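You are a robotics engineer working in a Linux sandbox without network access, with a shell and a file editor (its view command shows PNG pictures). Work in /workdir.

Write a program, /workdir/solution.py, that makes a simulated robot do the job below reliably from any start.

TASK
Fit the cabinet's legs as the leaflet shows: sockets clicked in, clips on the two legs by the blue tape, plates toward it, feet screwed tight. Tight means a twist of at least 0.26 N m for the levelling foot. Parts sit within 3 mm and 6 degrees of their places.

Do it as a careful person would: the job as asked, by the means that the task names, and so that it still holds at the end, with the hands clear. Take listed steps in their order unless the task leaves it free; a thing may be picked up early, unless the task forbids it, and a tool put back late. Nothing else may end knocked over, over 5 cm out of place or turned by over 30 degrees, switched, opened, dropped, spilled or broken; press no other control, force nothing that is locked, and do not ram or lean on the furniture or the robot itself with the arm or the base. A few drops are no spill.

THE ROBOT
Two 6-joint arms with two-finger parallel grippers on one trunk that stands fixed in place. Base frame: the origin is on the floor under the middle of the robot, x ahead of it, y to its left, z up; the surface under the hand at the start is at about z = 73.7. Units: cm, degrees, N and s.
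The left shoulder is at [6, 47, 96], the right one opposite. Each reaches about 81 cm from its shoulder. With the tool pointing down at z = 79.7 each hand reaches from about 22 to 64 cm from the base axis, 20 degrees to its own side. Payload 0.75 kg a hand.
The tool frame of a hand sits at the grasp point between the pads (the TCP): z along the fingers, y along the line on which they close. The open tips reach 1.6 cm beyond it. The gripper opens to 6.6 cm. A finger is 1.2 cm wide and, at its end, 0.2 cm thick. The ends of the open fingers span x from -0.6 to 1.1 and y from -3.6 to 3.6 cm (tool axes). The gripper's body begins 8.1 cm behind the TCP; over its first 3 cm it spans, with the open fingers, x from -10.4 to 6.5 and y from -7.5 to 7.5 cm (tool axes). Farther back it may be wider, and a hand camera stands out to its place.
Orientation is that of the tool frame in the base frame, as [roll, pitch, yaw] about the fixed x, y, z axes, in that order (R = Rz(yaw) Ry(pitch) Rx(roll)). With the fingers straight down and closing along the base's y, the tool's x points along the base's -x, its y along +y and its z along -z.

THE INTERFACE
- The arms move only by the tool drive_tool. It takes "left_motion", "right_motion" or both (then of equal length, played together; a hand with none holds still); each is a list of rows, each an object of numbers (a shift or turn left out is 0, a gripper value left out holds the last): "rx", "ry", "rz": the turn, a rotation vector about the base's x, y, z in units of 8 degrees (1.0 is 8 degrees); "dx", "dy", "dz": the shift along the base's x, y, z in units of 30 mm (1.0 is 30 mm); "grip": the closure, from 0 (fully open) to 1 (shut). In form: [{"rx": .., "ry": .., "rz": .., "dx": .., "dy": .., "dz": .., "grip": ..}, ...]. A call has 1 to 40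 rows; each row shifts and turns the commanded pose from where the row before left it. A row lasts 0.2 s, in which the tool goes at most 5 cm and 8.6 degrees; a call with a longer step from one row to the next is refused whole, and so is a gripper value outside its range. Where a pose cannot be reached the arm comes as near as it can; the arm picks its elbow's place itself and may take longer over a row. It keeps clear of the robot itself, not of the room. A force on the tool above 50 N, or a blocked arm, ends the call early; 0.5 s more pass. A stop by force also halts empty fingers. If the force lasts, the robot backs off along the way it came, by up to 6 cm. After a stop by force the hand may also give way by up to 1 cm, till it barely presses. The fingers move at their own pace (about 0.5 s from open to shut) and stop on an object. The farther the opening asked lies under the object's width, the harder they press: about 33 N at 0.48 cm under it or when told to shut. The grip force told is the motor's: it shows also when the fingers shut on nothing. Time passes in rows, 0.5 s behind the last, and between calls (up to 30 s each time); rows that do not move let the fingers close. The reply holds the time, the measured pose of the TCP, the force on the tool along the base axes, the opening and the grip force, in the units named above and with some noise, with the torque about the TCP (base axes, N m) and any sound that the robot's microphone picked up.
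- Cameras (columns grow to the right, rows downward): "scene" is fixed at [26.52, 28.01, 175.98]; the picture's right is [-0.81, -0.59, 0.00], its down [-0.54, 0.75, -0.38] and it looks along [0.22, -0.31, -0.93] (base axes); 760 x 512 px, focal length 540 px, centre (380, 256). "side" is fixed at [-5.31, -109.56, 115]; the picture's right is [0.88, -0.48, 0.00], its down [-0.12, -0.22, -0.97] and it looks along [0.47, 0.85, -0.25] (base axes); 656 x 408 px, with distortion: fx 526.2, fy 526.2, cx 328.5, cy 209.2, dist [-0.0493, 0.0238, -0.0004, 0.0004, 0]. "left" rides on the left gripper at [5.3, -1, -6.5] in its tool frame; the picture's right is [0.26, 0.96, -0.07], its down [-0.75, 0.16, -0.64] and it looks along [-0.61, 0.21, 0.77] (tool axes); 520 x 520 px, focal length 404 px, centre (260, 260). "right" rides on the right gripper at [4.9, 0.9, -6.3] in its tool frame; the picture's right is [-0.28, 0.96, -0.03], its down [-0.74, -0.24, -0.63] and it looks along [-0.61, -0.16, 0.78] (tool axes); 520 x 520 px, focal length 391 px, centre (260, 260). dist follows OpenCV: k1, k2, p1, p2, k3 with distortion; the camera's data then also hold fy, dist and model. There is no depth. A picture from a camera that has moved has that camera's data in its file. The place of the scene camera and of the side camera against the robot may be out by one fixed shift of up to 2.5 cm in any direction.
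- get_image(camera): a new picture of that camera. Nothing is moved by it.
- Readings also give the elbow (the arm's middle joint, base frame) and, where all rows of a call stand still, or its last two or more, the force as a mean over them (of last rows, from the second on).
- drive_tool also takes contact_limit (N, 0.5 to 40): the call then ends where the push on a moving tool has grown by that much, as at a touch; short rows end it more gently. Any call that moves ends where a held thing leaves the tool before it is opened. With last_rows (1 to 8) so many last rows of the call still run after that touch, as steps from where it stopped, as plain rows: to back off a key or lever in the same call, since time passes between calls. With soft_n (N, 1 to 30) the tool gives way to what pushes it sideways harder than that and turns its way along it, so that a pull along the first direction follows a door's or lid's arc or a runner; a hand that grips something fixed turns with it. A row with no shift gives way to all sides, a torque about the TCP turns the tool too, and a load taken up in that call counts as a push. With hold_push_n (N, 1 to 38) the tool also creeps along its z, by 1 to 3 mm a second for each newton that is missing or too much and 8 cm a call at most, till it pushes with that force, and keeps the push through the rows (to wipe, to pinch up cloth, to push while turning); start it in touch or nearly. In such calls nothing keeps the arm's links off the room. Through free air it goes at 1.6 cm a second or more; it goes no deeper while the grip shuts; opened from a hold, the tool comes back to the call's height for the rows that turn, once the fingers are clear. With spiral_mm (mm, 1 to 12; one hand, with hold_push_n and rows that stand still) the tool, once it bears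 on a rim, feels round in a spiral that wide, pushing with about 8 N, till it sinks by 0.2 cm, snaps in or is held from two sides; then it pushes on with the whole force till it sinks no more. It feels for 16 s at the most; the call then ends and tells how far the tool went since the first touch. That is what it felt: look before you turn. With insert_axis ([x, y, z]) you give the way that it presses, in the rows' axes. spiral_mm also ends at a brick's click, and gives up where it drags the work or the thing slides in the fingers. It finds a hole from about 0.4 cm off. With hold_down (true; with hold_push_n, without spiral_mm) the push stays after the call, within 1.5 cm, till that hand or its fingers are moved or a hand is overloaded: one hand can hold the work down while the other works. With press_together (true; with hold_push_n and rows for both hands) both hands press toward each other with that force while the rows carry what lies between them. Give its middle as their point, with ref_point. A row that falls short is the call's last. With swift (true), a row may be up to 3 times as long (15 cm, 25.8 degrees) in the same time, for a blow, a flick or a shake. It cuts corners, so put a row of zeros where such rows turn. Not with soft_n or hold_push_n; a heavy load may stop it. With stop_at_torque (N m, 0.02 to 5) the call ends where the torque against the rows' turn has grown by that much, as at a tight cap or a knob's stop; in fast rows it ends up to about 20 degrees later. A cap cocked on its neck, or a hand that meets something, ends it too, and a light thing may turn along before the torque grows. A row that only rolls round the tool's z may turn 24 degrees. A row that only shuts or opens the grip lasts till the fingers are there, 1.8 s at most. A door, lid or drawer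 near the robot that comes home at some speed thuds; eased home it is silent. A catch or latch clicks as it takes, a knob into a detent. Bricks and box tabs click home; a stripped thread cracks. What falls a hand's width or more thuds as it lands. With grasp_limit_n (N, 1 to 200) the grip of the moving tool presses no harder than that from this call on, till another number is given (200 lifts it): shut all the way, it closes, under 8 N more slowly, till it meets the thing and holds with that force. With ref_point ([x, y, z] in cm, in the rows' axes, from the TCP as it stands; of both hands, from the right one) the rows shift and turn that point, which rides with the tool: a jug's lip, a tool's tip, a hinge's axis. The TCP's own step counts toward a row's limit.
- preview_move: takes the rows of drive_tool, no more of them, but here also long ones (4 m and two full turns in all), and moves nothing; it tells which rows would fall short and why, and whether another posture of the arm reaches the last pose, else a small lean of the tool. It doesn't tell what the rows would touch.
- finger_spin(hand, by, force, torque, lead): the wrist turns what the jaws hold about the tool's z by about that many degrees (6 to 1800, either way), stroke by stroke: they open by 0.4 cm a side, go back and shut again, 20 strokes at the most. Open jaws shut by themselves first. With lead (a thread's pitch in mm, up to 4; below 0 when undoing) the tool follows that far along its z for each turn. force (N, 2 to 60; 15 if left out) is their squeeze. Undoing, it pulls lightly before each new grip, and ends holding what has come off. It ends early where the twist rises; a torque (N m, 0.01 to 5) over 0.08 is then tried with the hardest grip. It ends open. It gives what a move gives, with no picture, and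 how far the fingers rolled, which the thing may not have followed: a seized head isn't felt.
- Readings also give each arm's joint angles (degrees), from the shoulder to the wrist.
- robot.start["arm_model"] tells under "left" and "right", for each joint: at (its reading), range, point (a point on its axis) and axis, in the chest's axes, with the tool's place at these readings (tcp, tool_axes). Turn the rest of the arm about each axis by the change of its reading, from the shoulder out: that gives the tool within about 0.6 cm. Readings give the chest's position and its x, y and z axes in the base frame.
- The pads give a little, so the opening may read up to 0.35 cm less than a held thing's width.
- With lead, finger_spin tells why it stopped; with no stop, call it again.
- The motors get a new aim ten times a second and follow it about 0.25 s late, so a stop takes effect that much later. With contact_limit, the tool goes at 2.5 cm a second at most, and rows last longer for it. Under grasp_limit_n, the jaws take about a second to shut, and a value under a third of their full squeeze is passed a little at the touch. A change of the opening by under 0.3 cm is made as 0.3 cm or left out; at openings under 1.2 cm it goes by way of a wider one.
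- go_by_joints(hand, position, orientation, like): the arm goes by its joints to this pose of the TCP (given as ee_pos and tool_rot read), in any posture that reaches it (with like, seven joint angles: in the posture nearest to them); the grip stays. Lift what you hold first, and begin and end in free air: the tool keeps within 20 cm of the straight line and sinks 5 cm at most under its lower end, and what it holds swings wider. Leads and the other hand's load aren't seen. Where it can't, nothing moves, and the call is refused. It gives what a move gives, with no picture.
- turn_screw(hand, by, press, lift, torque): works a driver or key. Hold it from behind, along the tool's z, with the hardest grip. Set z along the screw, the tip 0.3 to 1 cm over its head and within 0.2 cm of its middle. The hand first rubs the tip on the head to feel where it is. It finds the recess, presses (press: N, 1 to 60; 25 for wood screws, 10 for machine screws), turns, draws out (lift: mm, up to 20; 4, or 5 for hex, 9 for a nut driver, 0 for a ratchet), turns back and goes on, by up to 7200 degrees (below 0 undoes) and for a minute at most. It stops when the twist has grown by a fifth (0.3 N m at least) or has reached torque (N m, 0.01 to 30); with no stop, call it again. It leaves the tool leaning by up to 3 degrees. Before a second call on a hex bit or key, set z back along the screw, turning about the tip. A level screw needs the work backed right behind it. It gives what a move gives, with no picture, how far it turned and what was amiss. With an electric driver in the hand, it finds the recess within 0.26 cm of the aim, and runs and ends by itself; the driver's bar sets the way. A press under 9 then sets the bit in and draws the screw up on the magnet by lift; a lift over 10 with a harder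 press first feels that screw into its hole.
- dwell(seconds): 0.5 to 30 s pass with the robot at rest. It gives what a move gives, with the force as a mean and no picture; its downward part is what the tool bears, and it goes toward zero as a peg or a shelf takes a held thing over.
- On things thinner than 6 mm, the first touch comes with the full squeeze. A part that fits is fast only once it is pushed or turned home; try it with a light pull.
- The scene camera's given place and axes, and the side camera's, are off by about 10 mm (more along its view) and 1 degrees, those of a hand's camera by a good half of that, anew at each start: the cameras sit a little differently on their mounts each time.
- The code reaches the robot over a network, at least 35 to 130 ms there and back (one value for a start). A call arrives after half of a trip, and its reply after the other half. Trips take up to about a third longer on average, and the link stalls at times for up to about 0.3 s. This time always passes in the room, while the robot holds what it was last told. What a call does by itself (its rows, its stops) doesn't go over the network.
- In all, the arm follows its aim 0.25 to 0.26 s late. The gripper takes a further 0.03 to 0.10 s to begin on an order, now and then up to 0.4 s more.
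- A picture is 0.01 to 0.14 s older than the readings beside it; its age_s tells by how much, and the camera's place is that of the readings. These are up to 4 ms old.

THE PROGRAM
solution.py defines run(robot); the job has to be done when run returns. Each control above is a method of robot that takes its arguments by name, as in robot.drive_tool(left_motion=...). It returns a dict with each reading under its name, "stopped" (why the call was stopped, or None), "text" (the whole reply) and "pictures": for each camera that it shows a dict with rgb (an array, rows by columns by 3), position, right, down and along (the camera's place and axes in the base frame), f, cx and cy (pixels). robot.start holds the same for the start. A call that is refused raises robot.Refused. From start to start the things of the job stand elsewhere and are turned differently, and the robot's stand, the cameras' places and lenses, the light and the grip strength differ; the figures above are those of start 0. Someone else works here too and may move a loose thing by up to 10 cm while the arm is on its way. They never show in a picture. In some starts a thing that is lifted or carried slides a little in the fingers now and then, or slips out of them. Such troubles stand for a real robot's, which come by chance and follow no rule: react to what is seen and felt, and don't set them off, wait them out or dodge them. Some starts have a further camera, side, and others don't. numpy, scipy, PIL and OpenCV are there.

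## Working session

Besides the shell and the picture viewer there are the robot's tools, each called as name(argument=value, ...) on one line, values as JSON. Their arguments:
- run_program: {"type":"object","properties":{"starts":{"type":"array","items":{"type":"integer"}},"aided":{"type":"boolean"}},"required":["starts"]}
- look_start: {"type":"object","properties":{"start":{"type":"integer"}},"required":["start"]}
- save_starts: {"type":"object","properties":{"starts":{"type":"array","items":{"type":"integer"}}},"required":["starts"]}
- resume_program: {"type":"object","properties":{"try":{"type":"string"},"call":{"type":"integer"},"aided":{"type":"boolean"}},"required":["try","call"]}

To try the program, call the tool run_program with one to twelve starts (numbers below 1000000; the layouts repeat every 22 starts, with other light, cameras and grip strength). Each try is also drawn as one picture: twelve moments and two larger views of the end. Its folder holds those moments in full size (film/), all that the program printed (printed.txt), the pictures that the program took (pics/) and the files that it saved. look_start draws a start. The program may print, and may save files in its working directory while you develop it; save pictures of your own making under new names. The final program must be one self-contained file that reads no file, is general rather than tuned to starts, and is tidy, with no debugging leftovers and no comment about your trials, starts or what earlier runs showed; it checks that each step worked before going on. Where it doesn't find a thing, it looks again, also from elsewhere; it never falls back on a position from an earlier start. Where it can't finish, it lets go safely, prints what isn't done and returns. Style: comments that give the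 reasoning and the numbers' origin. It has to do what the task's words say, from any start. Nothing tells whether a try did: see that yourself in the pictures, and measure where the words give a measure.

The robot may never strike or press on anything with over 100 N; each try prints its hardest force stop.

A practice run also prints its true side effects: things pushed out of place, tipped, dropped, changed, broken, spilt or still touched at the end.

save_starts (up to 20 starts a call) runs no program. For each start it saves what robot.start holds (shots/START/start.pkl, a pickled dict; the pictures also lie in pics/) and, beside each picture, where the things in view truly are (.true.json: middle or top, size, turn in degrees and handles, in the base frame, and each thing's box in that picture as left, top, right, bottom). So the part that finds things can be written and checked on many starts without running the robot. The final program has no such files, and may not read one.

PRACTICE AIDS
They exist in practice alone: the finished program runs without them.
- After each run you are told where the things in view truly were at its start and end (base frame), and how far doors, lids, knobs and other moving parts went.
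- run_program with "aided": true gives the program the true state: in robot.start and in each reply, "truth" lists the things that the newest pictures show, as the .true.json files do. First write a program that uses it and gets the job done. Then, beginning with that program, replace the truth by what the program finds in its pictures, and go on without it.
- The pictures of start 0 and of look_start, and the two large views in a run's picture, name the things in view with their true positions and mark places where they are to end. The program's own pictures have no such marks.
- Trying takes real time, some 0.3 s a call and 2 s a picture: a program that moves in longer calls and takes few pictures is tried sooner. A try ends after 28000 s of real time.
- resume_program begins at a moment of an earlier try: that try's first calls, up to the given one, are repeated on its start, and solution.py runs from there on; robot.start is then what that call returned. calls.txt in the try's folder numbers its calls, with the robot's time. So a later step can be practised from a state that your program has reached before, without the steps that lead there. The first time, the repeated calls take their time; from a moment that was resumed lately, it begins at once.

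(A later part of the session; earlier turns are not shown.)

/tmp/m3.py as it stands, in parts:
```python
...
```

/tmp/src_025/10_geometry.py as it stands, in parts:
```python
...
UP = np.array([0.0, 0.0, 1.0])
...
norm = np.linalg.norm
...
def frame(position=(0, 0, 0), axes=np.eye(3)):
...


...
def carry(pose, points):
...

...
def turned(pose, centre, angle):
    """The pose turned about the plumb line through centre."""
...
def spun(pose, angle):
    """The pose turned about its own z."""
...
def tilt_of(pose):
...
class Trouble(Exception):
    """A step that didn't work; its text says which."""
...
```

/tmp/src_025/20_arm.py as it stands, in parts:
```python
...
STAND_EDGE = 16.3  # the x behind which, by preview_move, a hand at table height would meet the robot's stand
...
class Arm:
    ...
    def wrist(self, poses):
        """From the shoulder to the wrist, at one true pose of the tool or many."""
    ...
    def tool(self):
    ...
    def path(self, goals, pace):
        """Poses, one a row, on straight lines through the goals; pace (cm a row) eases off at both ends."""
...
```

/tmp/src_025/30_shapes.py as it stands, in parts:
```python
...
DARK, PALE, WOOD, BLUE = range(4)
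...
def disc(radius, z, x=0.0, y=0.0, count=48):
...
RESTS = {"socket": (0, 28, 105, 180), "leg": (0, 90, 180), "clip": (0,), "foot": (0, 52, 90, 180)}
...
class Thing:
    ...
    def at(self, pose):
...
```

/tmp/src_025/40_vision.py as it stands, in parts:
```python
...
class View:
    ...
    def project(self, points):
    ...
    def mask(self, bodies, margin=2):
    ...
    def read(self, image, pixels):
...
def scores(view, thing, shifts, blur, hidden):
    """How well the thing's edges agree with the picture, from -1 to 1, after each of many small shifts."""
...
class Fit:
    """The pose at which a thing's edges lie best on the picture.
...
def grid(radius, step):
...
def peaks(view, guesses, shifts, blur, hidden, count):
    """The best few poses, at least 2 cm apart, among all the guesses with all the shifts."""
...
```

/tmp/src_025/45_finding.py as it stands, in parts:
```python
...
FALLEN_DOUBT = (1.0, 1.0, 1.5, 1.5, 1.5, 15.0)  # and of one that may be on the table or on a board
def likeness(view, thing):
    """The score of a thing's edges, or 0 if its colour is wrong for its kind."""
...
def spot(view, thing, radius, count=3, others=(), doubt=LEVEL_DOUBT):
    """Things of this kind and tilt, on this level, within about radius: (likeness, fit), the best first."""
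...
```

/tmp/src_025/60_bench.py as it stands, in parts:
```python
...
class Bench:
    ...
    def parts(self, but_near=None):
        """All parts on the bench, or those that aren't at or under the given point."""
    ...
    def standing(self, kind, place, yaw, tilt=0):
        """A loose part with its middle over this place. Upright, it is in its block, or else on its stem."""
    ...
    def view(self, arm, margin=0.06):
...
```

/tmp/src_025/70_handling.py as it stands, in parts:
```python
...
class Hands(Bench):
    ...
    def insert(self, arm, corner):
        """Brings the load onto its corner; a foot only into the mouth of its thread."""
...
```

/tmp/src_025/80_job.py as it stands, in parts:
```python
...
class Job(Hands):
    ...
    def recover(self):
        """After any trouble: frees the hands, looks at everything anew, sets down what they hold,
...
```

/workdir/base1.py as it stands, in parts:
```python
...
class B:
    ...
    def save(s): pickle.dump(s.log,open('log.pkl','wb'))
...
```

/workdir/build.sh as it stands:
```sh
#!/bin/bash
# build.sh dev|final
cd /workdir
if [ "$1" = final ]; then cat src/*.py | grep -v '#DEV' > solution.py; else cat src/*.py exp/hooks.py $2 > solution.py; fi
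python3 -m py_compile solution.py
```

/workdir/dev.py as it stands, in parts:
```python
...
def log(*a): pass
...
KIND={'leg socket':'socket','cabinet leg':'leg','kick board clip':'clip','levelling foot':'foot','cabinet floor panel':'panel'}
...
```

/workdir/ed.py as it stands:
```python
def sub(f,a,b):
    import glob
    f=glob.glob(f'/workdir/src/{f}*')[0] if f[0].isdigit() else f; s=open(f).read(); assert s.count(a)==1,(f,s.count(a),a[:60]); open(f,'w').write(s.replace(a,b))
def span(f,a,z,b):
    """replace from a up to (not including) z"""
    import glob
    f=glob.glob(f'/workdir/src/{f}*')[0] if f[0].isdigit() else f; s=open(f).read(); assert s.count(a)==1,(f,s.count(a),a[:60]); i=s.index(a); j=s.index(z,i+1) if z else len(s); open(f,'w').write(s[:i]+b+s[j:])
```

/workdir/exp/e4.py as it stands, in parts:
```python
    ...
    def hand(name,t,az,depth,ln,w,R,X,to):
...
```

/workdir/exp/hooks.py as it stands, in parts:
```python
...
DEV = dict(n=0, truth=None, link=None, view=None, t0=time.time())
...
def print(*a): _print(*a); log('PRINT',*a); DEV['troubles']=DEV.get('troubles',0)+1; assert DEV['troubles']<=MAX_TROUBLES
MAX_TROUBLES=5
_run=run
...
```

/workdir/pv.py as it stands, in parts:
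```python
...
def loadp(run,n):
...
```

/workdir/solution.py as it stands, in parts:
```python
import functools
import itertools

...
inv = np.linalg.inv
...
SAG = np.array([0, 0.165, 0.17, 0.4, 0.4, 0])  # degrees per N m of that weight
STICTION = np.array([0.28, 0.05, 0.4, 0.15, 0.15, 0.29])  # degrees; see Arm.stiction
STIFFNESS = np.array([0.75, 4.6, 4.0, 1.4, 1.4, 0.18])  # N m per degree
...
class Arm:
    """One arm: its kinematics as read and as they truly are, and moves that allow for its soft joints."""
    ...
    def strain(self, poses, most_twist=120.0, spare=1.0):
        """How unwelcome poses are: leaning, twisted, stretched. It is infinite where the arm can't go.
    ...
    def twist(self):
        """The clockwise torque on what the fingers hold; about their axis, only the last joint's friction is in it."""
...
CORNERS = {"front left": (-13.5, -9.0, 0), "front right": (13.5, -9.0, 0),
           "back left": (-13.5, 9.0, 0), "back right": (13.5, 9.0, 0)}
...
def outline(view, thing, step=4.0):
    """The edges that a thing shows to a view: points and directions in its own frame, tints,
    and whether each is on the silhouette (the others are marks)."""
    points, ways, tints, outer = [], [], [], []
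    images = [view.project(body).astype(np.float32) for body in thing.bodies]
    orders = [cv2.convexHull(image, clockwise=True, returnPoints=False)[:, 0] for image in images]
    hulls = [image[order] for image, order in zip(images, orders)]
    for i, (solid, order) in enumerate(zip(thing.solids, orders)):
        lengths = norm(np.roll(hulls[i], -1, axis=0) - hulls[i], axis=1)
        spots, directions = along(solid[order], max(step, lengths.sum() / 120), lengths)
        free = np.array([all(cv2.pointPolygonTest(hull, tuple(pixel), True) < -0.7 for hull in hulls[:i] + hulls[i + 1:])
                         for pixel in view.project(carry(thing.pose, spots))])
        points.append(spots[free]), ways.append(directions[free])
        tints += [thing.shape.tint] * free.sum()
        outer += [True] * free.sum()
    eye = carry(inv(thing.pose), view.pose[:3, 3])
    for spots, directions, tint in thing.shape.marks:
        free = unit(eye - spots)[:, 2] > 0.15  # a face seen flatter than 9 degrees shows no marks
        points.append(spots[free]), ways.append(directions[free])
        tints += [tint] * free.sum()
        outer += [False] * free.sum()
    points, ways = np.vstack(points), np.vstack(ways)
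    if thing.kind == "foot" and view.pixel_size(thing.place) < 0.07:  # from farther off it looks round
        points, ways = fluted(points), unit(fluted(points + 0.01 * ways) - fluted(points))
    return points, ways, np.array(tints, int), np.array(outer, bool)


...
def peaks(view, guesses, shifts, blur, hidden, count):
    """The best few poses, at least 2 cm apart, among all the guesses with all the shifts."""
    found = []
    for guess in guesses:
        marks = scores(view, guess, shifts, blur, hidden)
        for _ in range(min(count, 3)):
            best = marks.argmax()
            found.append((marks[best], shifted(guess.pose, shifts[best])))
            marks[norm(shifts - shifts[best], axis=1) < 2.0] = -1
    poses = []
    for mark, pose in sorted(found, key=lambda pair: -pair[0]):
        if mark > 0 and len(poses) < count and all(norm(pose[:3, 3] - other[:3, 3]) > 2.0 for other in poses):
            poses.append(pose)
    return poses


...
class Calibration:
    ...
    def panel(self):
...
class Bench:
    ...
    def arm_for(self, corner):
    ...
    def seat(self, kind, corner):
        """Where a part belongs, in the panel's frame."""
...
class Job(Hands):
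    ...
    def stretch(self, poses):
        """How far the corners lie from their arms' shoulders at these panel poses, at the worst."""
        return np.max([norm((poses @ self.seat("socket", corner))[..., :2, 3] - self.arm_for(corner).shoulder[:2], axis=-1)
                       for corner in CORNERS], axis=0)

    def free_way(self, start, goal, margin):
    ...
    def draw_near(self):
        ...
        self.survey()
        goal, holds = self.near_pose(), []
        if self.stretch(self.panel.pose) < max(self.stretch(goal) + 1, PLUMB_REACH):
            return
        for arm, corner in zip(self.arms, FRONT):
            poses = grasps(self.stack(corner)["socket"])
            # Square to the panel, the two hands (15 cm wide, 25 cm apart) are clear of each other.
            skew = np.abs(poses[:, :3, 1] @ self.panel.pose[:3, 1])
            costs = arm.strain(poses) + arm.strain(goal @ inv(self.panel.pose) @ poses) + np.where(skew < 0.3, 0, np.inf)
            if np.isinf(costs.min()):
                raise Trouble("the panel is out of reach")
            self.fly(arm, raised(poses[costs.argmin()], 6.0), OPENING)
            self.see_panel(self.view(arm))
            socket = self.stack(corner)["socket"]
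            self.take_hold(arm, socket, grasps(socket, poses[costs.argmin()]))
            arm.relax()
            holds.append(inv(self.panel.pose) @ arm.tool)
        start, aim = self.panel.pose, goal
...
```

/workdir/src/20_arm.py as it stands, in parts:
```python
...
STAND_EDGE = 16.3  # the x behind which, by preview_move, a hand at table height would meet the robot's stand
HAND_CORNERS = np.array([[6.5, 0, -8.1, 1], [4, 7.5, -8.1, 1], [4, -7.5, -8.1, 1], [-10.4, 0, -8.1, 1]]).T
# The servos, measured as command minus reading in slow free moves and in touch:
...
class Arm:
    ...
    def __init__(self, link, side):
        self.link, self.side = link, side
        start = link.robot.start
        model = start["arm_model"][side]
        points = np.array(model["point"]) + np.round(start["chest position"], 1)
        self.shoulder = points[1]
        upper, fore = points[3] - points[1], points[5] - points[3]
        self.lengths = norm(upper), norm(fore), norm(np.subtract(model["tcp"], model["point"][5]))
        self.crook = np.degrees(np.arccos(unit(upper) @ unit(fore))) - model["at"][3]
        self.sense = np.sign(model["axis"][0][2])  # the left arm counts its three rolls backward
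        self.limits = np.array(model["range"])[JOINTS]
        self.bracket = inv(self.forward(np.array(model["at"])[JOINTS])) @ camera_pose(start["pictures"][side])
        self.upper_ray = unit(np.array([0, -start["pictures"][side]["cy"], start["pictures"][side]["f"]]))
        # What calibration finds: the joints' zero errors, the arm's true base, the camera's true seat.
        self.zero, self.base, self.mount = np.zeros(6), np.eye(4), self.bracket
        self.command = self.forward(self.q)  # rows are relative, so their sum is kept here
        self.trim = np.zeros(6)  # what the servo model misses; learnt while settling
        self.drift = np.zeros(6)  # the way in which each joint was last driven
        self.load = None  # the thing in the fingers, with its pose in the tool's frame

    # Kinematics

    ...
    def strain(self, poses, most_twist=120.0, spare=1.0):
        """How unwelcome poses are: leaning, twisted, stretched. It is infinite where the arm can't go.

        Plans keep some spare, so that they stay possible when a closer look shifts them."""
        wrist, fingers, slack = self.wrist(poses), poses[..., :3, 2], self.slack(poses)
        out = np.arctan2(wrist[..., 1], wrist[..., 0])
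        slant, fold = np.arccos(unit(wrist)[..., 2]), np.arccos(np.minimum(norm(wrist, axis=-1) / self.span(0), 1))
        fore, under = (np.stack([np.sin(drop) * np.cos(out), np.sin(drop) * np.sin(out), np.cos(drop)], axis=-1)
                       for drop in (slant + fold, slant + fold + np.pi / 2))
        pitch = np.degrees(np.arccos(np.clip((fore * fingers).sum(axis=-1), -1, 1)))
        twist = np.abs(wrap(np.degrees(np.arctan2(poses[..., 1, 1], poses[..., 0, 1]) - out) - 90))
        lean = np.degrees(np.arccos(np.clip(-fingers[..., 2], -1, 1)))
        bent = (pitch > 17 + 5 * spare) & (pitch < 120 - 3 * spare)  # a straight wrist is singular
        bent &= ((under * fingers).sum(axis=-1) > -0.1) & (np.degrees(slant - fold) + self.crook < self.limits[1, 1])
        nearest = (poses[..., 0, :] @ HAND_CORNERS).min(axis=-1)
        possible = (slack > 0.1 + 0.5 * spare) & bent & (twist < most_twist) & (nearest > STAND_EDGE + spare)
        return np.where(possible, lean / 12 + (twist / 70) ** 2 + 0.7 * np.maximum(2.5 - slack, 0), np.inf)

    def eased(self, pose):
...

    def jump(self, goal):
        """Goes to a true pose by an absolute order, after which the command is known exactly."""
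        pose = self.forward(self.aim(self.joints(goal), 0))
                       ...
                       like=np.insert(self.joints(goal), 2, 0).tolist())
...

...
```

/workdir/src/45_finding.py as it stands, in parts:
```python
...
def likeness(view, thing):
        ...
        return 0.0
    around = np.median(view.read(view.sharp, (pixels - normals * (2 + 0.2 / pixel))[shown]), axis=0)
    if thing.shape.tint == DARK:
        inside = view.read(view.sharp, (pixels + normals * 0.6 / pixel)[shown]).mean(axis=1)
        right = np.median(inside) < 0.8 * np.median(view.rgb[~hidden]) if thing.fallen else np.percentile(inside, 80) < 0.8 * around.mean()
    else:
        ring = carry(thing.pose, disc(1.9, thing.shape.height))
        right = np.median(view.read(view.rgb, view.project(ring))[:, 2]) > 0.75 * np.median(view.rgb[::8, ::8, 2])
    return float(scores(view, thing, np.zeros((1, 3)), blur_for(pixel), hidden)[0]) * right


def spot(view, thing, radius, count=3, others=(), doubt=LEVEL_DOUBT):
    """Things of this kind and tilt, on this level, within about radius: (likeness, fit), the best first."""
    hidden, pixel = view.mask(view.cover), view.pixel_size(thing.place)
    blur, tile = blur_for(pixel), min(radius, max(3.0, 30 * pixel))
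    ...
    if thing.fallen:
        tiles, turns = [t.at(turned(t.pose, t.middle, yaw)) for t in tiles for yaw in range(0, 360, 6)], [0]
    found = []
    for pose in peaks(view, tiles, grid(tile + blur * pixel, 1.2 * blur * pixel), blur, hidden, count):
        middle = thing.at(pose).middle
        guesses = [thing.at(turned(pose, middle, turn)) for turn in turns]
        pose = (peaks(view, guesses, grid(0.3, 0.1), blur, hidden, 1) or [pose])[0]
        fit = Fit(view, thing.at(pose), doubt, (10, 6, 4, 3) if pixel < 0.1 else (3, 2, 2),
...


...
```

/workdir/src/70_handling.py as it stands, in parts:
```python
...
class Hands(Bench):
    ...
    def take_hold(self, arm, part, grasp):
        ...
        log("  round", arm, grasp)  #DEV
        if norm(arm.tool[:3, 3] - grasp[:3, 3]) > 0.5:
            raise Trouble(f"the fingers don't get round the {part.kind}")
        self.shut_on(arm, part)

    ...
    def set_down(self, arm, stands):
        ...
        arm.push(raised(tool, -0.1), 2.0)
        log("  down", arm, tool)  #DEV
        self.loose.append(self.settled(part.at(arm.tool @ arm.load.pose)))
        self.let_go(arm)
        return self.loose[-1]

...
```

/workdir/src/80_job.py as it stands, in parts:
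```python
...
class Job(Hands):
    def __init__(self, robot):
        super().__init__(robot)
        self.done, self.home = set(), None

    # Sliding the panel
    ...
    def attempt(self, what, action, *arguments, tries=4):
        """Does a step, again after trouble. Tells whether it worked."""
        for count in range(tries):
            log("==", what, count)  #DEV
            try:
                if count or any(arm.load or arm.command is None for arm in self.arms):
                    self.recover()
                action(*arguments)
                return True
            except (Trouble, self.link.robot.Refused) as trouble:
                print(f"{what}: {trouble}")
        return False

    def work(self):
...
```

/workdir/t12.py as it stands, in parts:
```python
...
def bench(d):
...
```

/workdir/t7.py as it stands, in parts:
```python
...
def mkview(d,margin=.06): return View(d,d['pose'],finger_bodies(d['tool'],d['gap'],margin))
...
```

```bash
cd /workdir && python3 - <<'E'
from ed import *
# 1. the wrist also has to stay off the stand
sub('20','''        nearest = (poses[..., 0, :] @ HAND_CORNERS).min(axis=-1)
        possible = (slack > 0.1 + 0.5 * spare) & bent & (twist < most_twist) & (nearest > STAND_EDGE + spare)
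        return np.where(possible, lean / 12 + (twist / 70) ** 2 + 0.7 * np.maximum(2.5 - slack, 0), np.inf)
''','''        nearest = np.minimum((poses[..., 0, :] @ HAND_CORNERS).min(axis=-1),
                             self.shoulder[0] + wrist[..., 0] - WRIST_RADIUS)
        possible = (slack > 0.1 + 0.5 * spare) & bent & (twist < most_twist) & (nearest > STAND_EDGE + spare)
        costs = lean / 12 + (twist / 70) ** 2 + 0.7 * np.maximum(2.5 - slack, 0)
        for failed in self.failures:  # so that the next try is made another way
            costs = costs + 5 * (norm((poses - failed) @ HAND_CORNERS, axis=-2).max(axis=-1) < 4)
        return np.where(possible, costs, np.inf)
''')
sub('20','''HAND_CORNERS = np.array(''','''WRIST_RADIUS = 5.0
HAND_CORNERS = np.array(''')
sub('20','''        self.load = None  # the thing in the fingers, with its pose in the tool's frame
''','''        self.load = None  # the thing in the fingers, with its pose in the tool's frame
        self.failures = []  # poses that the tool didn't get to
''')
sub('20','''    def jump(self, goal):''','''    def confirm(self, goal, within, complaint):
        if norm((self.tool - goal)[:3, 3]) > within:
            self.failures.append(goal)
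            raise Trouble(complaint)

    def jump(self, goal):''')
sub('70','''        if norm(arm.tool[:3, 3] - grasp[:3, 3]) > 0.5:
            raise Trouble(f"the fingers don't get round the {part.kind}")
''','''        arm.confirm(grasp, 0.5, f"the fingers don't get round the {part.kind}")
''')
sub('70','''        log("  down", arm, tool)  #DEV
''','''        log("  down", arm, tool)  #DEV
        # A part that has slid in the fingers touches early; a gap of more than that is air.
        arm.confirm(tool, 1.5, f"the {part.kind} doesn't come down to the panel")
''')
# 2. recover after any trouble
sub('80','''        self.done, self.home = set(), None
''','''        self.done, self.home, self.troubled = set(), None, False
''')
sub('80','''        for count in range(tries):
            log("==", what, count)  #DEV
            try:
                if count or any(arm.load or arm.command is None for arm in self.arms):
                    self.recover()
                action(*arguments)
                return True
            except (Trouble, self.link.robot.Refused) as trouble:
                print(f"{what}: {trouble}")
        return False
''','''        for _ in range(tries):
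            log("==", what, _)  #DEV
            try:
                if self.troubled:
                    self.recover()
                self.troubled = False
                action(*arguments)
                return True
            except (Trouble, self.link.robot.Refused) as trouble:
                print(f"{what}: {trouble}")
                self.troubled = True
        return False
''')
# 4. spins of fallen parts
sub('45','''        tiles, turns = [t.at(turned(t.pose, t.middle, yaw)) for t in tiles for yaw in range(0, 360, 6)], [0]
''','''        tiles = [t.at(turned(t.pose, t.middle, yaw)) for t in tiles for yaw in range(0, 360, 6)]
        turns = range(0, 180, 20) if thing.shape.period else turns
''')
sub('45','''        middle = thing.at(pose).middle
        guesses = [thing.at(turned(pose, middle, turn)) for turn in turns]
''','''        guesses = [thing.at(spun(pose, turn)) for turn in turns]
''')
E
grep -n "command is None\|command = None" src/*.py; ./build.sh dev; cat t12.py; cat t13.py; ls runs | tail -20
```

```text
src/20_arm.py:220:                self.command = None
src/20_arm.py:262:            self.command = None
src/60_bench.py:125:            if arm.command is None:
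src/80_job.py:93:                self.arms[0].command = self.arms[1].command = None
src/80_job.py:204:        if arm.command is None:
"""offline replay of see_load / see_panel on saved pictures"""
from t11 import *
import dev,types
def L(*a): print('   ',*['%.2f/%d c%.2f'%(x.support,x.count,x.closeness) if isinstance(x,Fit) else x.place if isinstance(x,Thing) else x for x in a])
dev.log=L
def bench(d):
    b=Job.__new__(Job); W=world(d); b.shapes=make_shapes(d['scale']); b.panel=W[0]; b.blocks={t.kind:t for t in W[1:] if t.kind in BOARDS}; b.fitted={c:{} for c in CORNERS}; b.loose=[]
    for t in W:
        if t.kind in STEPS:
            local=inv(b.panel.pose)@t.pose; c=[c for c in CORNERS if norm((local-b.seat(t.kind,c))[:2,3])<1.5]
            if c: b.fitted[c[0]][t.kind]=t.at(local)
            else: b.loose.append(t)
    arm=types.SimpleNamespace(tool=d['tool'],gap=d['gap'],load=d['load'] and Thing(b.shapes[d['load'][0]],d['load'][1],False))
    return b,arm
if __name__=='__main__':
  for a in sys.argv[1:]:
    run,n=a.split(':'); d=loadp(run,n); b,arm=bench(d); v=mkview(d); print(a)
    try:
        if arm.load: b.see_load(arm,v)
        b.see_panel(v)
    except Trouble as e: print('   TROUBLE',e)
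"""layouts as Job objects, from truth"""
from t5 import *
import types,dev
def layout(s):
    f=f'/tmp/lay{s}.pkl'
    if not os.path.exists(f):
        v,S,P,T,sc=scene(s); allp=[Thing(S[KIND[k]],true_pose(t,S)) for k in KIND if k!='cabinet floor panel' for t in T.get(k,[])]; B=[]
        for n in ('socket block','leg block'):
            B.append(find_block(v,Thing(S[n],frame(UP*(P[2,3]-1.8*sc+BOARDS[n][2]*sc))),[p for p in allp if HOMES.get(p.kind)==n],allp))
        pickle.dump((sc,P,table_edge(v,P[2,3]-1.8*sc,Thing(S['panel'],P)),[(t.kind,t.pose) for t in allp+B]),open(f,'wb'))
    sc,P,E,L=pickle.load(open(f,'rb')); j=Job(types.SimpleNamespace(start=start(s))); S=j.shapes=make_shapes(sc); j.panel=Thing(S['panel'],P); j.edge=E; j.home=P
    j.blocks={k:Thing(S[k],p) for k,p in L if k in BOARDS}; j.loose=[Thing(S[k],p,k!='clip') for k,p in L if k not in BOARDS]
    return j
if __name__=='__main__':
  for s in range(22):
    j=layout(s); H=j.home; poses=j.poses_nearby(); rel=inv(poses)@H; base=np.maximum(j.stretch(poses),PLUMB_REACH-1)+.05*j.effort(poses,H)
    turn=np.degrees(np.arctan2(rel[:,1,0],rel[:,0,0])); o=[]
    for ok in (True,(abs(turn)<26),(abs(turn)<26)&(abs(rel[:,0,3])<3.5)):
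        c=np.where(ok,base,np.inf); g=next(poses[i] for i in np.argsort(c) if j.free_way(poses[i])); r=inv(g)@H
        o.append('%.1f d(%5.1f %4.1f %3.0f) oh %4.1f'%(j.stretch(g),r[0,3],r[1,3],yaw_of(r),-carry(inv(j.edge),slab(g,*PANEL[:2]*j.scale))[:,0].min()))
    print('%2d'%s,H[:2,3].round(),'%4.0f'%yaw_of(H),'in %4.1f'%carry(inv(j.edge),slab(H,*PANEL[:2]*j.scale))[:,0].min(),' | '.join(o))
022_start120
022_start122
022_start123
022_start129
022_start49
023_start116
023_start122
023_start125
023_start126
023_start127
023_start128
023_start129
023_start130
023_start131
024_start127
024_start129
024_start131
025_start127
025_start129
025_start131
```

```bash
cd /workdir && grep -n "get round" runs/025_start129/log.txt | head; grep -B14 -A6 "fingers don't get round the clip" runs/025_start129/log.txt | grep -v "stops so far\|  block\|survey" | cut -c1-220 | head -60
```

```text
248: 903 #81 c554 PRINT front left leg: the fingers don't get round the leg
257: 936 #83 c579 PRINT front left leg: the fingers don't get round the leg
266: 970 #85 c605 PRINT front left leg: the fingers don't get round the leg
275:1003 #87 c630 PRINT front left leg: the fingers don't get round the leg
284:1037 #89 c656 PRINT front left leg: the fingers don't get round the leg
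289:1056 #90 c670 PRINT front right clip: the fingers don't get round the clip
1003 #87 c630 PRINT front left leg: the fingers don't get round the leg
1003 #87 c630 == front left leg 5
1018 #88 c641   righting leg[32.17 5.19 77.22] y-54 t91.5 (err[-0.14 -0.00 -0.26] y0 T90) 9.01 left
1026 #89 c643   sight sup 0.80/167 0.66 91
1026 #89 c643   look 12.50 [0.00 0.07 0.00] leg[32.18 5.26 77.22] y-54 t91.6 (err[-0.14 0.07 -0.26] y0 T90)
1037 #89 c656   round l[28.63 1.93 84.62] az -143 ln 47 sl 4.7 Fz -0 Tz 0.03 gap 5.19 off[0.07 -0.69 6.87] goal az -144 ln 48
1037 #89 c656 PRINT front left leg: the fingers don't get round the leg
1037 #89 c656 == front right clip 0
1043 #90 c658   sight sup 0.90/209 0.76 0
1043 #90 c658   look 12.50 [-0.03 0.01 -0.09] clip[37.17 37.22 73.87] y-82 t0.8 (err[-0.34 0.06 -0.09] y-0 T0)
1056 #90 c670   round l[36.00 37.41 83.06] az 0 ln 1 sl 26.7 Fz -0 Tz 0.08 gap 6.16 off[-1.18 0.19 7.08] goal az 0 ln 0
1056 #90 c670 PRINT front right clip: the fingers don't get round the clip
1056 #90 c670 == front right clip 1
1072 #92 c682   sight sup 0.94/289 0.80 0
1072 #92 c682   look 12.50 [-0.02 -0.02 -0.06] clip[37.18 37.19 73.91] y-82 t0.7 (err[-0.33 0.04 -0.06] y-0 T0)
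```

```bash
cd /workdir && (python3 /tmp/m3.py 0 1 2 3 4 5 6 > /tmp/o1.txt 2>&1 & python3 /tmp/m3.py 7 8 9 10 11 12 13 > /tmp/o2.txt 2>&1 & python3 /tmp/m3.py 14 15 16 17 18 19 20 21 > /tmp/o3.txt 2>&1 & wait); cat /tmp/o1.txt /tmp/o2.txt /tmp/o3.txt | cut -c1-230; nproc
```

```text
0 sL0/0 sL28/8>sR8/2 sL4/1 sL16/3>sR0/0 lR8/2 lR8/2 lR0/2>lL4/2 lR0/2>lL4/2 cL0/0 cL0/2>cR0/1 fR0/0 fR0/0 fR0/1>fL0/0 fR0/1>fL0/0 6s
1 sL8/2 sL20/4>sR0/0 sL0/1 sL12/3>sR0/0 lR4/1 lR4/2 lR12/5>lL8/2 lR0/2>lL8/2 cL0/0 cL0/2>cR0/2 fR0/0 fR0/0 fR8/3>fL4/1 fR0/1>fL0/0 7s
2 sL0/0 sL12/3>sR0/0 sL0/0 sL12/3>sR0/0 lR4/1 lR4/2 lR0/3>lL8/2 lR0/3>lL8/2 cL0/1 cL0/2>cR0/1 fR0/0 fR0/0 fR0/1>fL4/1 fR0/1>fL0/0 8s
3 sL0/0 sL8/7>sR20/4 sL0/0 sL0/3>sR12/3 lR12/3 lR4/1 lR16/5>lL4/1 lR12/3>lL4/1 cL0/0 cL4/5>cR8/4 fR12/3 fR0/0 fR24/4>fL0/0 fR20/4>fL0/0 6s
4 sL0/0 sL24/5>sR0/0 sL0/0 sL20/4>sR0/0 lR8/2 lR8/2 lR16/5>lL8/2 lR0/2>lL8/2 cL0/1 cL0/2>cR0/1 fR0/0 fR0/0 fR8/2>fL0/1 fR0/0>fL0/0 7s
5 sL0/0 sL0/6>sR24/5 sL4/1 sL0/3>sR12/3 lR8/2 lR8/2 lR16/4>lL4/2 lR12/4>lL4/1 cL0/0 cL0/6>cR12/5 fR12/3 fR0/0 fR20/5>fL8/2 fR20/3>fL0/0 6s
6 sL0/0 sL24/6>sR4/1 sL0/1 sL16/4>sR0/1 lR4/2 lR4/2 lR12/4>lL4/2 lR0/2>lL4/2 cL0/0 cL0/4>cR0/1 fR4/1 fR0/0 fR0/2>fL4/1 fR0/1>fL0/0 4s
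7 sL0/0 sL36/7>sR0/1 sL0/0 sL8/2>sR0/0 lR12/3 lR12/3 lR12/4>lL8/2 lR0/2>lL8/2 cL0/1 cL0/2>cR0/2 fR4/1 fR0/0 fR0/2>fL4/1 fR0/1>fL0/0 6s
8 sL0/0 sL24/10>sR24/5 sL12/3 sL4/5>sR12/3 lR16/3 lR4/1 lR28/10>lL16/3 lR4/3>lL8/2 cL0/0 cL0/3>cR0/2 fR16/4 fR0/0 fR20/8>fL16/4 fR4/1>fL0/0 6s
9 sL0/0 sL12/3>sR0/0 sL0/0 sL8/2>sR0/0 lR8/2 lR8/2 lR28/7>lL8/2 lR4/3>lL8/2 cL0/1 cL0/1>cR0/1 fR0/0 fR0/0 fR16/3>fL0/0 fR0/0>fL0/0 7s
10 sL0/0 sL28/7>sR0/0 sL8/2 sL28/5>sR0/0 lR4/2 lR4/2 lR4/2>lL8/2 lR0/2>lL8/2 cL0/0 cL0/2>cR0/1 fR0/0 fR0/0 fR0/1>fL4/1 fR0/0>fL0/0 6s
11 sL0/0 sL0/2>sR4/2 sL0/0 sL0/1>sR0/1 lR12/3 lR12/3 lR24/6>lL8/2 lR0/3>lL8/2 cL0/1 cL0/2>cR0/1 fR4/1 fR0/0 fR16/3>fL0/0 fR0/0>fL0/0 6s
12 sL0/0 sL8/4>sR4/2 sL0/0 sL0/1>sR0/0 lR8/2 lR8/3 lR12/5>lL4/2 lR0/2>lL4/2 cL0/1 cL0/1>cR0/1 fR0/0 fR0/0 fR12/2>fL0/0 fR0/0>fL0/0 6s
13 sL0/0 sL4/1>sR0/0 sL0/0 sL0/0>sR0/0 lR8/2 lR8/2 lR12/5>lL8/2 lR0/2>lL8/2 cL0/1 cL0/2>cR0/1 fR4/1 fR0/0 fR4/1>fL0/0 fR0/0>fL0/0 5s
14 sL0/0 sL16/7>sR12/3 sL0/1 sL12/5>sR12/3 lR12/3 lR8/2 lR24/8>lL8/2 lR12/4>lL8/2 cL0/0 cL0/6>cR8/4 fR12/3 fR0/0 fR16/5>fL8/2 fR16/4>fL0/0 7s
15 sL0/0 sL28/8>sR12/3 sL4/1 sL24/4>sR0/0 lR4/1 lR4/1 lR28/7>lL4/2 lR4/3>lL8/2 cL0/0 cL0/5>cR0/3 fR4/1 fR0/0 fR20/4>fL4/1 fR4/1>fL0/0 7s
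16 sL0/0 sL0/5>sR16/4 sL0/0 sL0/2>sR4/1 lR12/3 lR8/3 lR20/6>lL12/3 lR0/3>lL12/3 cL0/1 cL0/2>cR0/1 fR8/2 fR0/0 fR12/3>fL0/0 fR0/1>fL0/0 6s
17 sL4/1 sL28/6>sR0/0 sL12/3 sL36/7>sR0/0 lR8/2 lR8/3 lR0/3>lL8/2 lR0/3>lL8/2 cL0/1 cL0/3>cR0/1 fR0/0 fR0/0 fR0/0>fL0/0 fR0/0>fL0/0 7s
18 sL0/0 sL20/5>sR0/1 sL0/0 sL16/4>sR0/0 lR8/2 lR8/2 lR20/7>lL4/3 lR4/4>lL4/3 cL0/0 cL0/2>cR0/1 fR4/1 fR0/0 fR12/3>fL4/1 fR0/1>fL0/0 7s
19 sL0/0 sL0/5>sR20/5 sL0/0 sL0/1>sR0/1 lR8/3 lR8/3 lR24/6>lL4/2 lR0/2>lL8/2 cL0/0 cL0/3>cR0/2 fR4/1 fR0/0 fR20/4>fL0/0 fR0/1>fL0/0 7s
20 sL0/0 sL28/10>sR24/5 sL12/3 sL16/3>sR0/0 lR8/2 lR8/2 lR16/7>lL12/3 lR0/2>lL4/1 cL0/0 cL0/2>cR0/2 fR0/0 fR0/0 fR12/5>fL12/3 fR0/1>fL0/0 5s
21 sL8/2 sL32/6>sR0/0 sL12/3 sL36/7>sR0/0 lR8/2 lR8/2 lR0/3>lL8/3 lR0/3>lL8/3 cL0/1 cL0/1>cR0/1 fR0/0 fR0/0 fR0/1>fL0/0 fR0/1>fL0/0 4s
2
```

```bash
cd /workdir && python3 - <<'E'
from ed import *
sub('/workdir/t12.py',"b.loose=[]\n","b.loose=[]; b.edge=frame([26,0,0])\n")
E
for r in 025_start127 025_start129 025_start131 024_start127 024_start129 024_start131; do echo $r; grep -B2 "isn't where it was" runs/$r/log.txt | grep "PRINT" | awk '{print $2, $7}' | tr '\n' ' '; echo; done; python3 /tmp/m.py | cut -c1-150
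```

```text
025_start127
#161 foot: 
025_start129
#116 foot: 
025_start131
#103 foot: #110 foot: #115 foot: #122 foot: #127 foot: #132 foot: 
024_start127

024_start129

024_start131

 0 55.5 [  3.  -1. -24.] 90:14l(0, 0) clip lean 32 clip lean 32 1s
 1 57.3 [-3. -1. 24.] 90:12l(0, 0) clip lean 32 clip lean 32 1s
 2 56.3 [ 1.  1. 24.] 90:12r(0, 0) clip lean 32 clip lean 32 1s
 3 60.0 [  4.  -1. -18.] 90:10l(0, 0) clip lean 32 clip lean 32 1s
 4 55.6 [1. 0. 3.] 90:14l(0, 0) clip lean 32 clip lean 32 1s
 5 59.1 [ 4. -0. -0.] 90:8l(0, 0) clip lean 0 clip lean 32 1s
 6 56.8 [ 4. -1. -9.] 90:8l(0, 0) clip lean 32 clip lean 32 1s
 7 56.5 [-3. -0.  3.] 90:16l(0, 0) clip lean 32 clip lean 32 1s
 8 61.3 [ 4. -1. -9.] 90:12l(5, 5) clip lean 32 clip lean 32 1s
 9 55.4 [ 3. -0. -3.] 90:8l(0, 0) clip lean 32 clip lean 32 1s
10 55.8 [-1. -0.  9.] 90:10l(0, 0) clip lean 32 clip lean 32 1s
11 56.2 [ 4.  1. 12.] 90:11l(-5, -5) clip lean 32 clip lean 32 1s
12 55.4 [4. 0. 0.] 90:12l(0, 0) clip lean 32 clip lean 32 1s
13 56.6 [ 2.  0. -0.] 90:8l(-5, -5) clip lean 32 clip lean 32 1s
14 59.8 [ 4.  2. -9.] 90:7l(0, 0) clip lean 0 clip lean 32 1s
15 56.8 [4. 1. 6.] 90:8l(0, 0) clip lean 32 clip lean 32 1s
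16 57.9 [  3.  -1. -18.] 90:11l(0, 0) clip lean 32 clip lean 32 1s
17 55.4 [-1.  0.  0.] 90:10r(0, 0) clip lean 32 clip lean 32 1s
18 56.8 [1. 0. 3.] 90:13l(0, 0) clip lean 32 clip lean 32 1s
19 56.0 [-0. -0. -3.] 90:2l(0, 0) 180:9r(0, 0) 90:8l(0, 0) clip lean 32 clip lean 32 1s
20 60.0 [-0. -0. 24.] 90:12l(5, 5) 180:10r(5, 5) clip lean 32 clip lean 32 2s
21 55.2 [-4.  0. -0.] 90:8r(0, 0) clip lean 32 clip lean 32 1s
```

```bash
cd /workdir && grep -n "sight\|isn't where\|search" runs/025_start131/log.txt | sed -n '/#9[0-9] /,$p' | cut -c1-140 | head -24; python3 t17.py 025_start127:160:foot:1.5 025_start129:115:foot:1.5 025_start131:102:foot:1.5 025_start131:109:foot:1.5 025_start131:114:foot:1.5 2>&1 | cut -c1-150
```

```text
299: 959 #90 c626   sight sup 0.71/110 0.53 56
302: 964 #91 c628   sight sup 0.82/181 0.61 56 sup 0.66/181 0.47 0 sup 0.62/95 0.51 179
308: 993 #93 c647   sight sup 0.98/190 0.76 0
317:1022 #95 c668   sight sup 0.99/191 0.85 0
327:1055 #98 c689   sight sup 0.97/190 0.82 0
336:1084 #100 c709   sight
337:1086 #101 c711   sight sup 0.56/131 0.41 0 sup 0.75/131 0.55 51 sup 0.57/44 0.43 179
340:1099 #102 c713   sight
341:1101 #103 c715   sight
342:1101 #103 c715 PRINT back left foot: the foot isn't where it was
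347:1128 #105 c727   sight
348:1130 #106 c729   sight sup 0.60/131 0.44 0 sup 0.61/44 0.45 179
351:1142 #107 c731   sight
352:1145 #108 c733   sight sup 0.67/72 0.49 52 sup 0.84/132 0.55 86
355:1157 #109 c735   sight
356:1159 #110 c737   sight
357:1159 #110 c737 PRINT back left foot: the foot isn't where it was
362:1187 #112 c750   sight
363:1190 #113 c752   sight sup 0.63/131 0.48 0 sup 0.74/131 0.55 51 sup 0.61/44 0.50 179
366:1202 #114 c754   sight
367:1204 #115 c756   sight
368:1204 #115 c756 PRINT back left foot: the foot isn't where it was
373:1233 #117 c768   sight
374:1235 #118 c770   sight sup 0.61/44 0.45 179
     
art127 160 foot true 180 None 1s
     
art129 115 foot true 90 None 1s
     
art131 102 foot true 146 None 1s
     
art131 109 foot true 146 None 1s
     
art131 114 foot true 146 None 1s
```

```bash
cd /workdir && python3 pv.py 025_start127 159,160,161 3 0.8 && cp v/a.png v/a1.png && python3 pv.py 025_start129 114,115,116 3 0.8 && python3 -c "
from PIL import Image
a=Image.open('v/a1.png');b=Image.open('v/a.png');c=Image.new('RGB',(a.width,a.height+b.height));c.paste(a,(0,0));c.paste(b,(0,a.height));c.save('v/a.png')"; grep -B6 -A8 "#161 .*PRINT" runs/025_start127/log.txt | grep -v "block\|survey" | cut -c1-170;  grep -B6 -A8 "#116 .*PRINT" runs/025_start129/log.txt | grep -v "block\|survey" | cut -c1-170
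```

```text
1505 #158 c801   search [40.40 -4.95 89.80] foot[39.90 -7.52 75.78] y5 t0.3 (err[-0.30 -0.22 -1.61] y-0 T180)
1520 #159 c803   sight sup 0.98/83 0.78 179
1520 #159 c803   search [40.40 -4.95 89.80] foot[39.97 -7.47 77.14] y-146 t180.0 (err[-0.23 -0.17 -0.06] y-0 T180)
1520 #159 c803   righting foot[39.97 -7.47 77.10] y22 t180.0 (err[-0.23 -0.17 -0.11] y-0 T180) 63.94 right
1526 #160 c805   sight
1529 #161 c807   sight
1529 #161 c807 PRINT front left foot: the foot isn't where it was
1529 #161 c807 real 1333.77 cpu 215.52
1341 #113 c841   sight
1343 #114 c843   sight sup 0.63/140 0.47 90 sup 0.77/139 0.53 49
1343 #114 c843   look 30.00 [-2.75 2.50 -0.31] foot[33.34 12.61 77.82] y-12 t49.8 (err[0.26 1.49 -0.45] y-0 T90)
1343 #114 c843   righting foot[33.34 12.61 77.65] y-13 t49.8 (err[0.26 1.49 -0.61] y0 T90) 5.50 left
1365 #115 c845   sight
1368 #116 c847   sight
1368 #116 c847 PRINT back left foot: the foot isn't where it was
1368 #116 c847 == back left foot 2
1402 #118 c860   sight sup 0.89/201 0.77 0
1402 #118 c860   look 12.50 [-0.23 -0.10 0.21] foot[66.35 -26.85 76.33] y126 t0.4 (err[-0.15 0.05 0.13] y-0 T0)
1405 #118 c863   round r[65.88 -27.03 78.39] az 20 ln 20 sl 2.7 Fz 3 Tz 0.03 gap 6.59 off[-0.05 -0.03 -0.09] goal az 20 ln 20
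1418 #119 c868   load sup 0.92/140 [0.04 -0.08 -0.01 -0.30 0.29 -0.41] foot[34.78 8.91 80.85] y164 t0.5 (err[-0.22 -0.09 -0.15] y0 T0)
```

View /workdir/v/a.png

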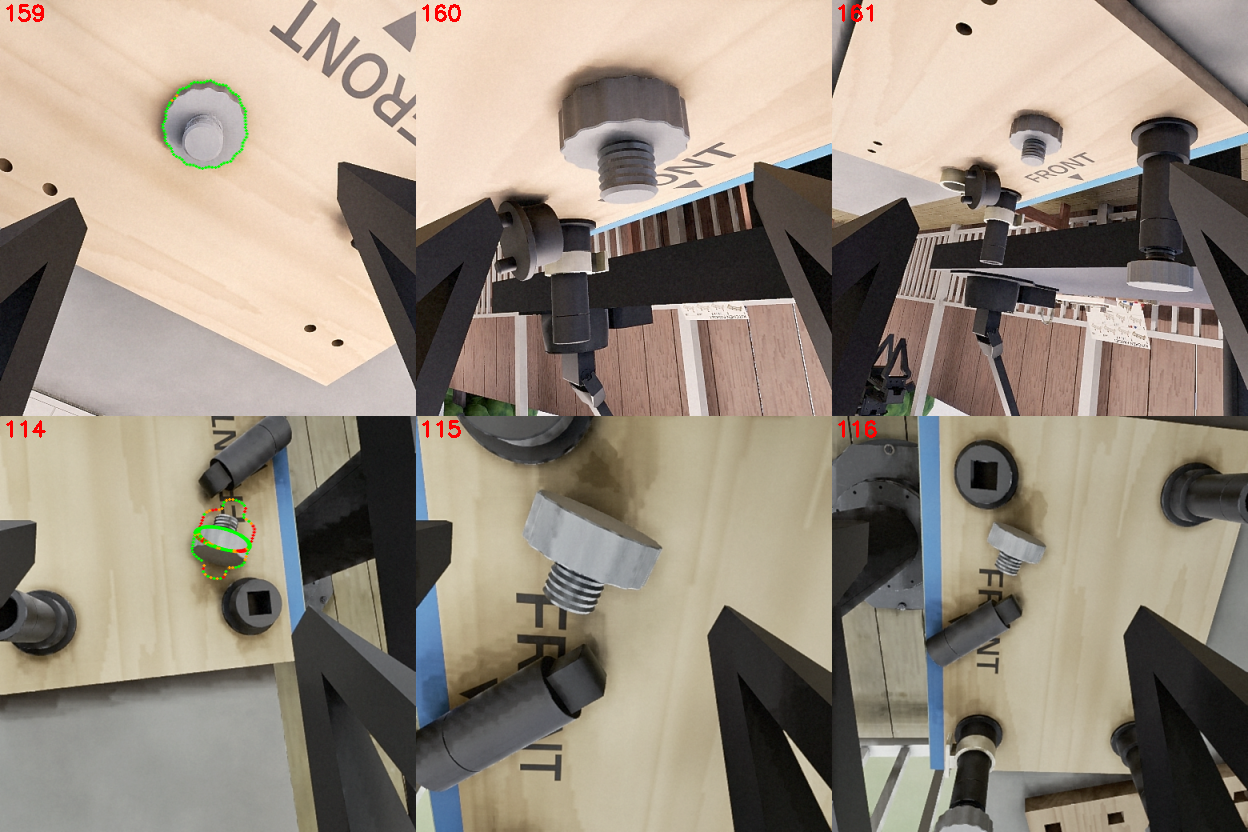

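```bash
cd /workdir && cat > /tmp/s1.py <<'E'
import sys; sys.path.insert(0,'/workdir')
from t12 import *
for a in sys.argv[1:]:
    run,n,kind,radius=a.split(':'); radius=float(radius)
    d=loadp(run,n); b,arm=bench(d); v=mkview(d); g=min([p for p in b.loose if p.kind==kind],key=lambda p:norm(v.project(p.middle)-[260,130]))
    T=min([t for t in d['truth'] if KIND.get(t['name'])==kind],key=lambda t:norm(t['centre']-g.middle))
    print(a,'true',T['tilt'],'guess',round(tilt_of(g.pose)),(g.middle-T['centre']).round(1))
    for tilt in RESTS[kind]:
        th=b.standing(kind,g.middle,0,tilt)
        for mark,fit in spot(v,th,radius,1 if radius<2 else 8,[p for p in b.parts() if p is not g],FALLEN_DOUBT)[:2]:
            t=fit.thing; print('   ',tilt,'mark %.2f sup %.2f cl %.2f tilt %.0f d %.1f'%(mark,fit.support,fit.closeness,tilt_of(t.pose),norm(carry(t.pose,UP*(t.shape.height-t.shape.stem)/2)-T['centre'])))
E
python3 - <<'E'
from ed import *
span('45','''    if thing.shape.tint == DARK:
        inside =''','''    return float(scores(view''','''    inside = view.read(view.sharp, (pixels + normals * 0.6 / pixel)[shown]).mean(axis=1)
    if thing.fallen:  # it shows its sheen or its shaded side, so little can be asked
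        shade = np.median(inside) / np.median(view.rgb[~hidden])
        right = shade < 0.8 if thing.shape.tint == DARK else shade > 0.45
    elif thing.shape.tint == DARK:
        around = np.median(view.read(view.sharp, (pixels - normals * (2 + 0.2 / pixel))[shown]), axis=0)
        right = np.percentile(inside, 80) < 0.8 * around.mean()
    else:
        ring = carry(thing.pose, disc(1.9, thing.shape.height))
        right = np.median(view.read(view.rgb, view.project(ring))[:, 2]) > 0.75 * np.median(view.rgb[::8, ::8, 2])
''')
sub('45','''    around = np.median(view.read(view.sharp, (pixels - normals * (2 + 0.2 / pixel))[shown]), axis=0)
    inside''','''    inside''')
E
python3 /tmp/s1.py 025_start127:160:foot:1.5 025_start127:161:foot:13 025_start129:114:foot:13 025_start129:115:foot:1.5  025_start129:116:foot:13
```

```text
025_start127:160:foot:1.5 true 180 guess 180 [-0.2 -0.2 -1. ]
025_start127:161:foot:13 true 180 guess 180 [-0.2 -0.2 -1. ]
    180 mark 0.43 sup 0.64 cl 0.36 tilt 179 d 16.1
    180 mark 0.38 sup 0.59 cl 0.39 tilt 180 d 19.8
025_start129:114:foot:13 true 90 guess 90 [ 3.3 -0.3 -0.1]
    52 mark 0.76 sup 0.77 cl 0.53 tilt 50 d 1.6
    90 mark 0.76 sup 0.62 cl 0.45 tilt 90 d 1.5
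    180 mark 0.66 sup 0.65 cl 0.56 tilt 180 d 7.1
    180 mark 0.51 sup 0.64 cl 0.42 tilt 180 d 9.8
025_start129:115:foot:1.5 true 90 guess 50 [ 0.1  0.8 -0. ]
    90 mark 0.68 sup 0.88 cl 0.74 tilt 90 d 0.2
025_start129:116:foot:13 true 90 guess 50 [ 0.1  0.8 -0. ]
    52 mark 0.77 sup 0.62 cl 0.44 tilt 57 d 15.3
    52 mark 0.76 sup 0.62 cl 0.46 tilt 53 d 2.4
    90 mark 0.67 sup 0.55 cl 0.40 tilt 86 d 15.4
    180 mark 0.95 sup 1.00 cl 0.85 tilt 179 d 7.2
```

```bash
cd /workdir && sed -i 's/else shade > 0.45/else shade > 0.55/' src/45_finding.py && cat > /tmp/s2.py <<'E'
import sys; sys.path.insert(0,'/workdir')
from t12 import *
for n in (160,161):
    d=loadp('025_start127',n); b,arm=bench(d); v=mkview(d); g=min([p for p in b.loose if p.kind=='foot'],key=lambda p:norm(v.project(p.middle)-[260,130]))
    print(v.project(g.middle))
    for t in (0,7,14):
        f=Fit(v,g.at(spun(g.pose,t)),FALLEN_DOUBT,(20,10,6,4,3),[],frame(g.place)); print(f.support,f.closeness,f.thing.place-g.place,likeness(v,f.thing),scores(v,f.thing,np.zeros((1,3)),3.5,v.mask(v.cover)))
    print([(p[:3,3]-g.place,scores(v,g.at(p),np.zeros((1,3)),3.5,v.mask(v.cover))) for p in peaks(v,[g],grid(1.6,.1),3.5,v.mask(v.cover),1)])
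E
python3 /tmp/s2.py
```

```text
[259.35 162.87]
0.7226277372262774 0.5316575968070945 [ 0.27 -0.28  0.17] 0.0 [0.35]
0.917910447761194 0.7433412842442783 [ 0.05 -0.04  0.05] 0.0 [0.39]
0.917910447761194 0.7437141139966753 [ 0.05 -0.04  0.05] 0.0 [0.39]
[(array([ 0.7, -0.7,  0. ]), array([0.42]))]
[255.4  169.19]
0.9629629629629629 0.8591450074788908 [ 0.18 -0.21  0.16] 0.41104783351741164 [0.42]
0.9811320754716981 0.8666638776005039 [ 0.19 -0.23  0.17] 0.41042814202274264 [0.42]
0.8679245283018868 0.6794623785080346 [ 0.39 -0.44  0.31] 0.41233245811995906 [0.43]
[(array([ 0.8, -1. ,  0. ]), array([0.51]))]
```

```bash
cd /workdir && python3 - <<'E'
from ed import *
sub('45','''        shade = np.median(inside) / np.median(view.rgb[~hidden])
        right = shade < 0.8 if thing.shape.tint == DARK else shade > 0.55
''','''        shades = inside / np.median(view.rgb[~hidden])
        right = np.median(shades) < 0.8 if thing.shape.tint == DARK else np.percentile(shades, 80) > 0.65
''')
sub('45','''    found = []
    for pose in peaks(view, tiles, grid(tile + blur * pixel, 1.2 * blur * pixel), blur, hidden, count):
''','''    found, poses = [], peaks(view, tiles, grid(tile + blur * pixel, 1.2 * blur * pixel), blur, hidden, count)
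    if thing.fallen:  # its shadow may draw the search aside
        poses.append(thing.pose)
    for pose in poses:
''')
E
python3 t17.py 025_start127:160:foot:1.5 025_start127:161:foot:13 025_start129:114:foot:13 025_start129:115:foot:1.5  025_start129:116:foot:13 025_start129:89:leg:1.5 | cut -c1-150; awk 'length>120 {print FILENAME": "FNR": "length}' src/*.py; ./build.sh final; python3 -m pyflakes solution.py 2>&1 | head; python3 -m flake8 --version 2>&1 | head -1
```

```text
      0.93 0.74 179|
art127 160 foot true 180 180 d0.3 1s
      0.98 0.86 179|
art127 161 foot true 180 180 d0.4 19s
      0.77 0.53 49|
art129 114 foot true 90 50 d1.6 17s
      0.88 0.74 89|
art129 115 foot true 90 90 d0.2 1s
     
art129 116 foot true 90 None 19s
      0.86 0.68 91| 0.73 0.59 91|
art129 89 leg true 90 92 d0.3 1s
src/40_vision.py: 78: 121
src/80_job.py: 27: 123
src/80_job.py: 78: 121
src/80_job.py: 199: 140
python3.13: No module named pyflakes
python3.13: No module named flake8
```

```bash
cd /workdir && python3 - <<'E'
from ed import *
sub('10','''import functools
''','''"""Fits four legs to a cabinet's floor panel in the leaflet's order: sockets, legs, clips, feet.

1. Both hands look at the panel from many sides; that finds the arms' errors and the size of the kit.
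2. Each part is found in the scene picture and again from close by, and picked. If the other hand has
   to fit it, it is stood on the panel for that hand.
3. One picture of the held part and its hole aims it; the last millimetre is felt for.
4. Each step is checked: a socket by its click, a leg and a clip by a look, a foot by its twist.
5. The back corners are out of reach, so the panel is drawn near for the work and pushed back after it.
"""

import functools
''')
sub('20',"# degrees; see Arm.stiction","# degrees; see Arm.aim")
sub('20',"""WRIST_RADIUS = 5.0
HAND_CORNERS = np.array(""","""WRIST_RADIUS = 5.0
# The corners of the gripper's body, from the robot's description.
HAND_CORNERS = np.array(""")
sub('40','''        free = np.array([all(cv2.pointPolygonTest(hull, tuple(pixel), True) < -0.7 for hull in hulls[:i] + hulls[i + 1:])
''','''        rest = hulls[:i] + hulls[i + 1:]
        free = np.array([all(cv2.pointPolygonTest(hull, tuple(pixel), True) < -0.7 for hull in rest)
''')
sub('80','''        return np.max([norm((poses @ self.seat("socket", corner))[..., :2, 3] - self.arm_for(corner).shoulder[:2], axis=-1)
                       for corner in CORNERS], axis=0)
''','''        spans = [(poses @ self.seat("socket", corner))[..., :2, 3] - self.arm_for(corner).shoulder[:2]
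                 for corner in CORNERS]
        return norm(spans, axis=-1).max(axis=0)
''')
sub('80','''            costs = arm.strain(poses) + arm.strain(goal @ inv(self.panel.pose) @ poses) + np.where(skew < 0.3, 0, np.inf)
''','''            costs = np.where(skew < 0.3, arm.strain(poses) + arm.strain(goal @ inv(self.panel.pose) @ poses), np.inf)
''')
sub('80','''            except (Trouble, self.link.robot.Refused) as trouble:
''','''            except (Trouble, self.link.robot.Refused, ValueError) as trouble:  # the last from a fit with no data
''')
E
./build.sh final; awk 'length>120' solution.py; grep -n "log(\|DEV" solution.py | grep -v np.log; python3 - <<'E'
import ast,re
s=open('/workdir/solution.py').read(); t=ast.parse(s)
names=[n.name for n in ast.walk(t) if isinstance(n,(ast.FunctionDef,ast.ClassDef))]+[x.id for n in t.body if isinstance(n,ast.Assign) for tt in n.targets for x in ast.walk(tt) if isinstance(x,ast.Name)]+[a.asname or a.name for n in t.body if isinstance(n,(ast.Import,ast.ImportFrom)) for a in n.names]
print([n for n in names if len(re.findall(r'\b'+n+r'\b',s))<2])
E
wc solution.py
```

```text
['map_coordinates']
  2178  14201 114843 solution.py
```

```bash
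cd /workdir && sed -i '/import map_coordinates/d' src/10_geometry.py && ./build.sh dev
```

```text
(no output)
```

```bash
cd /workdir && sed -i 's/^MAX_TROUBLES=5/MAX_TROUBLES=14/' exp/hooks.py && ./build.sh dev && cp -r src /tmp/src_026
```

```text
(no output)
```

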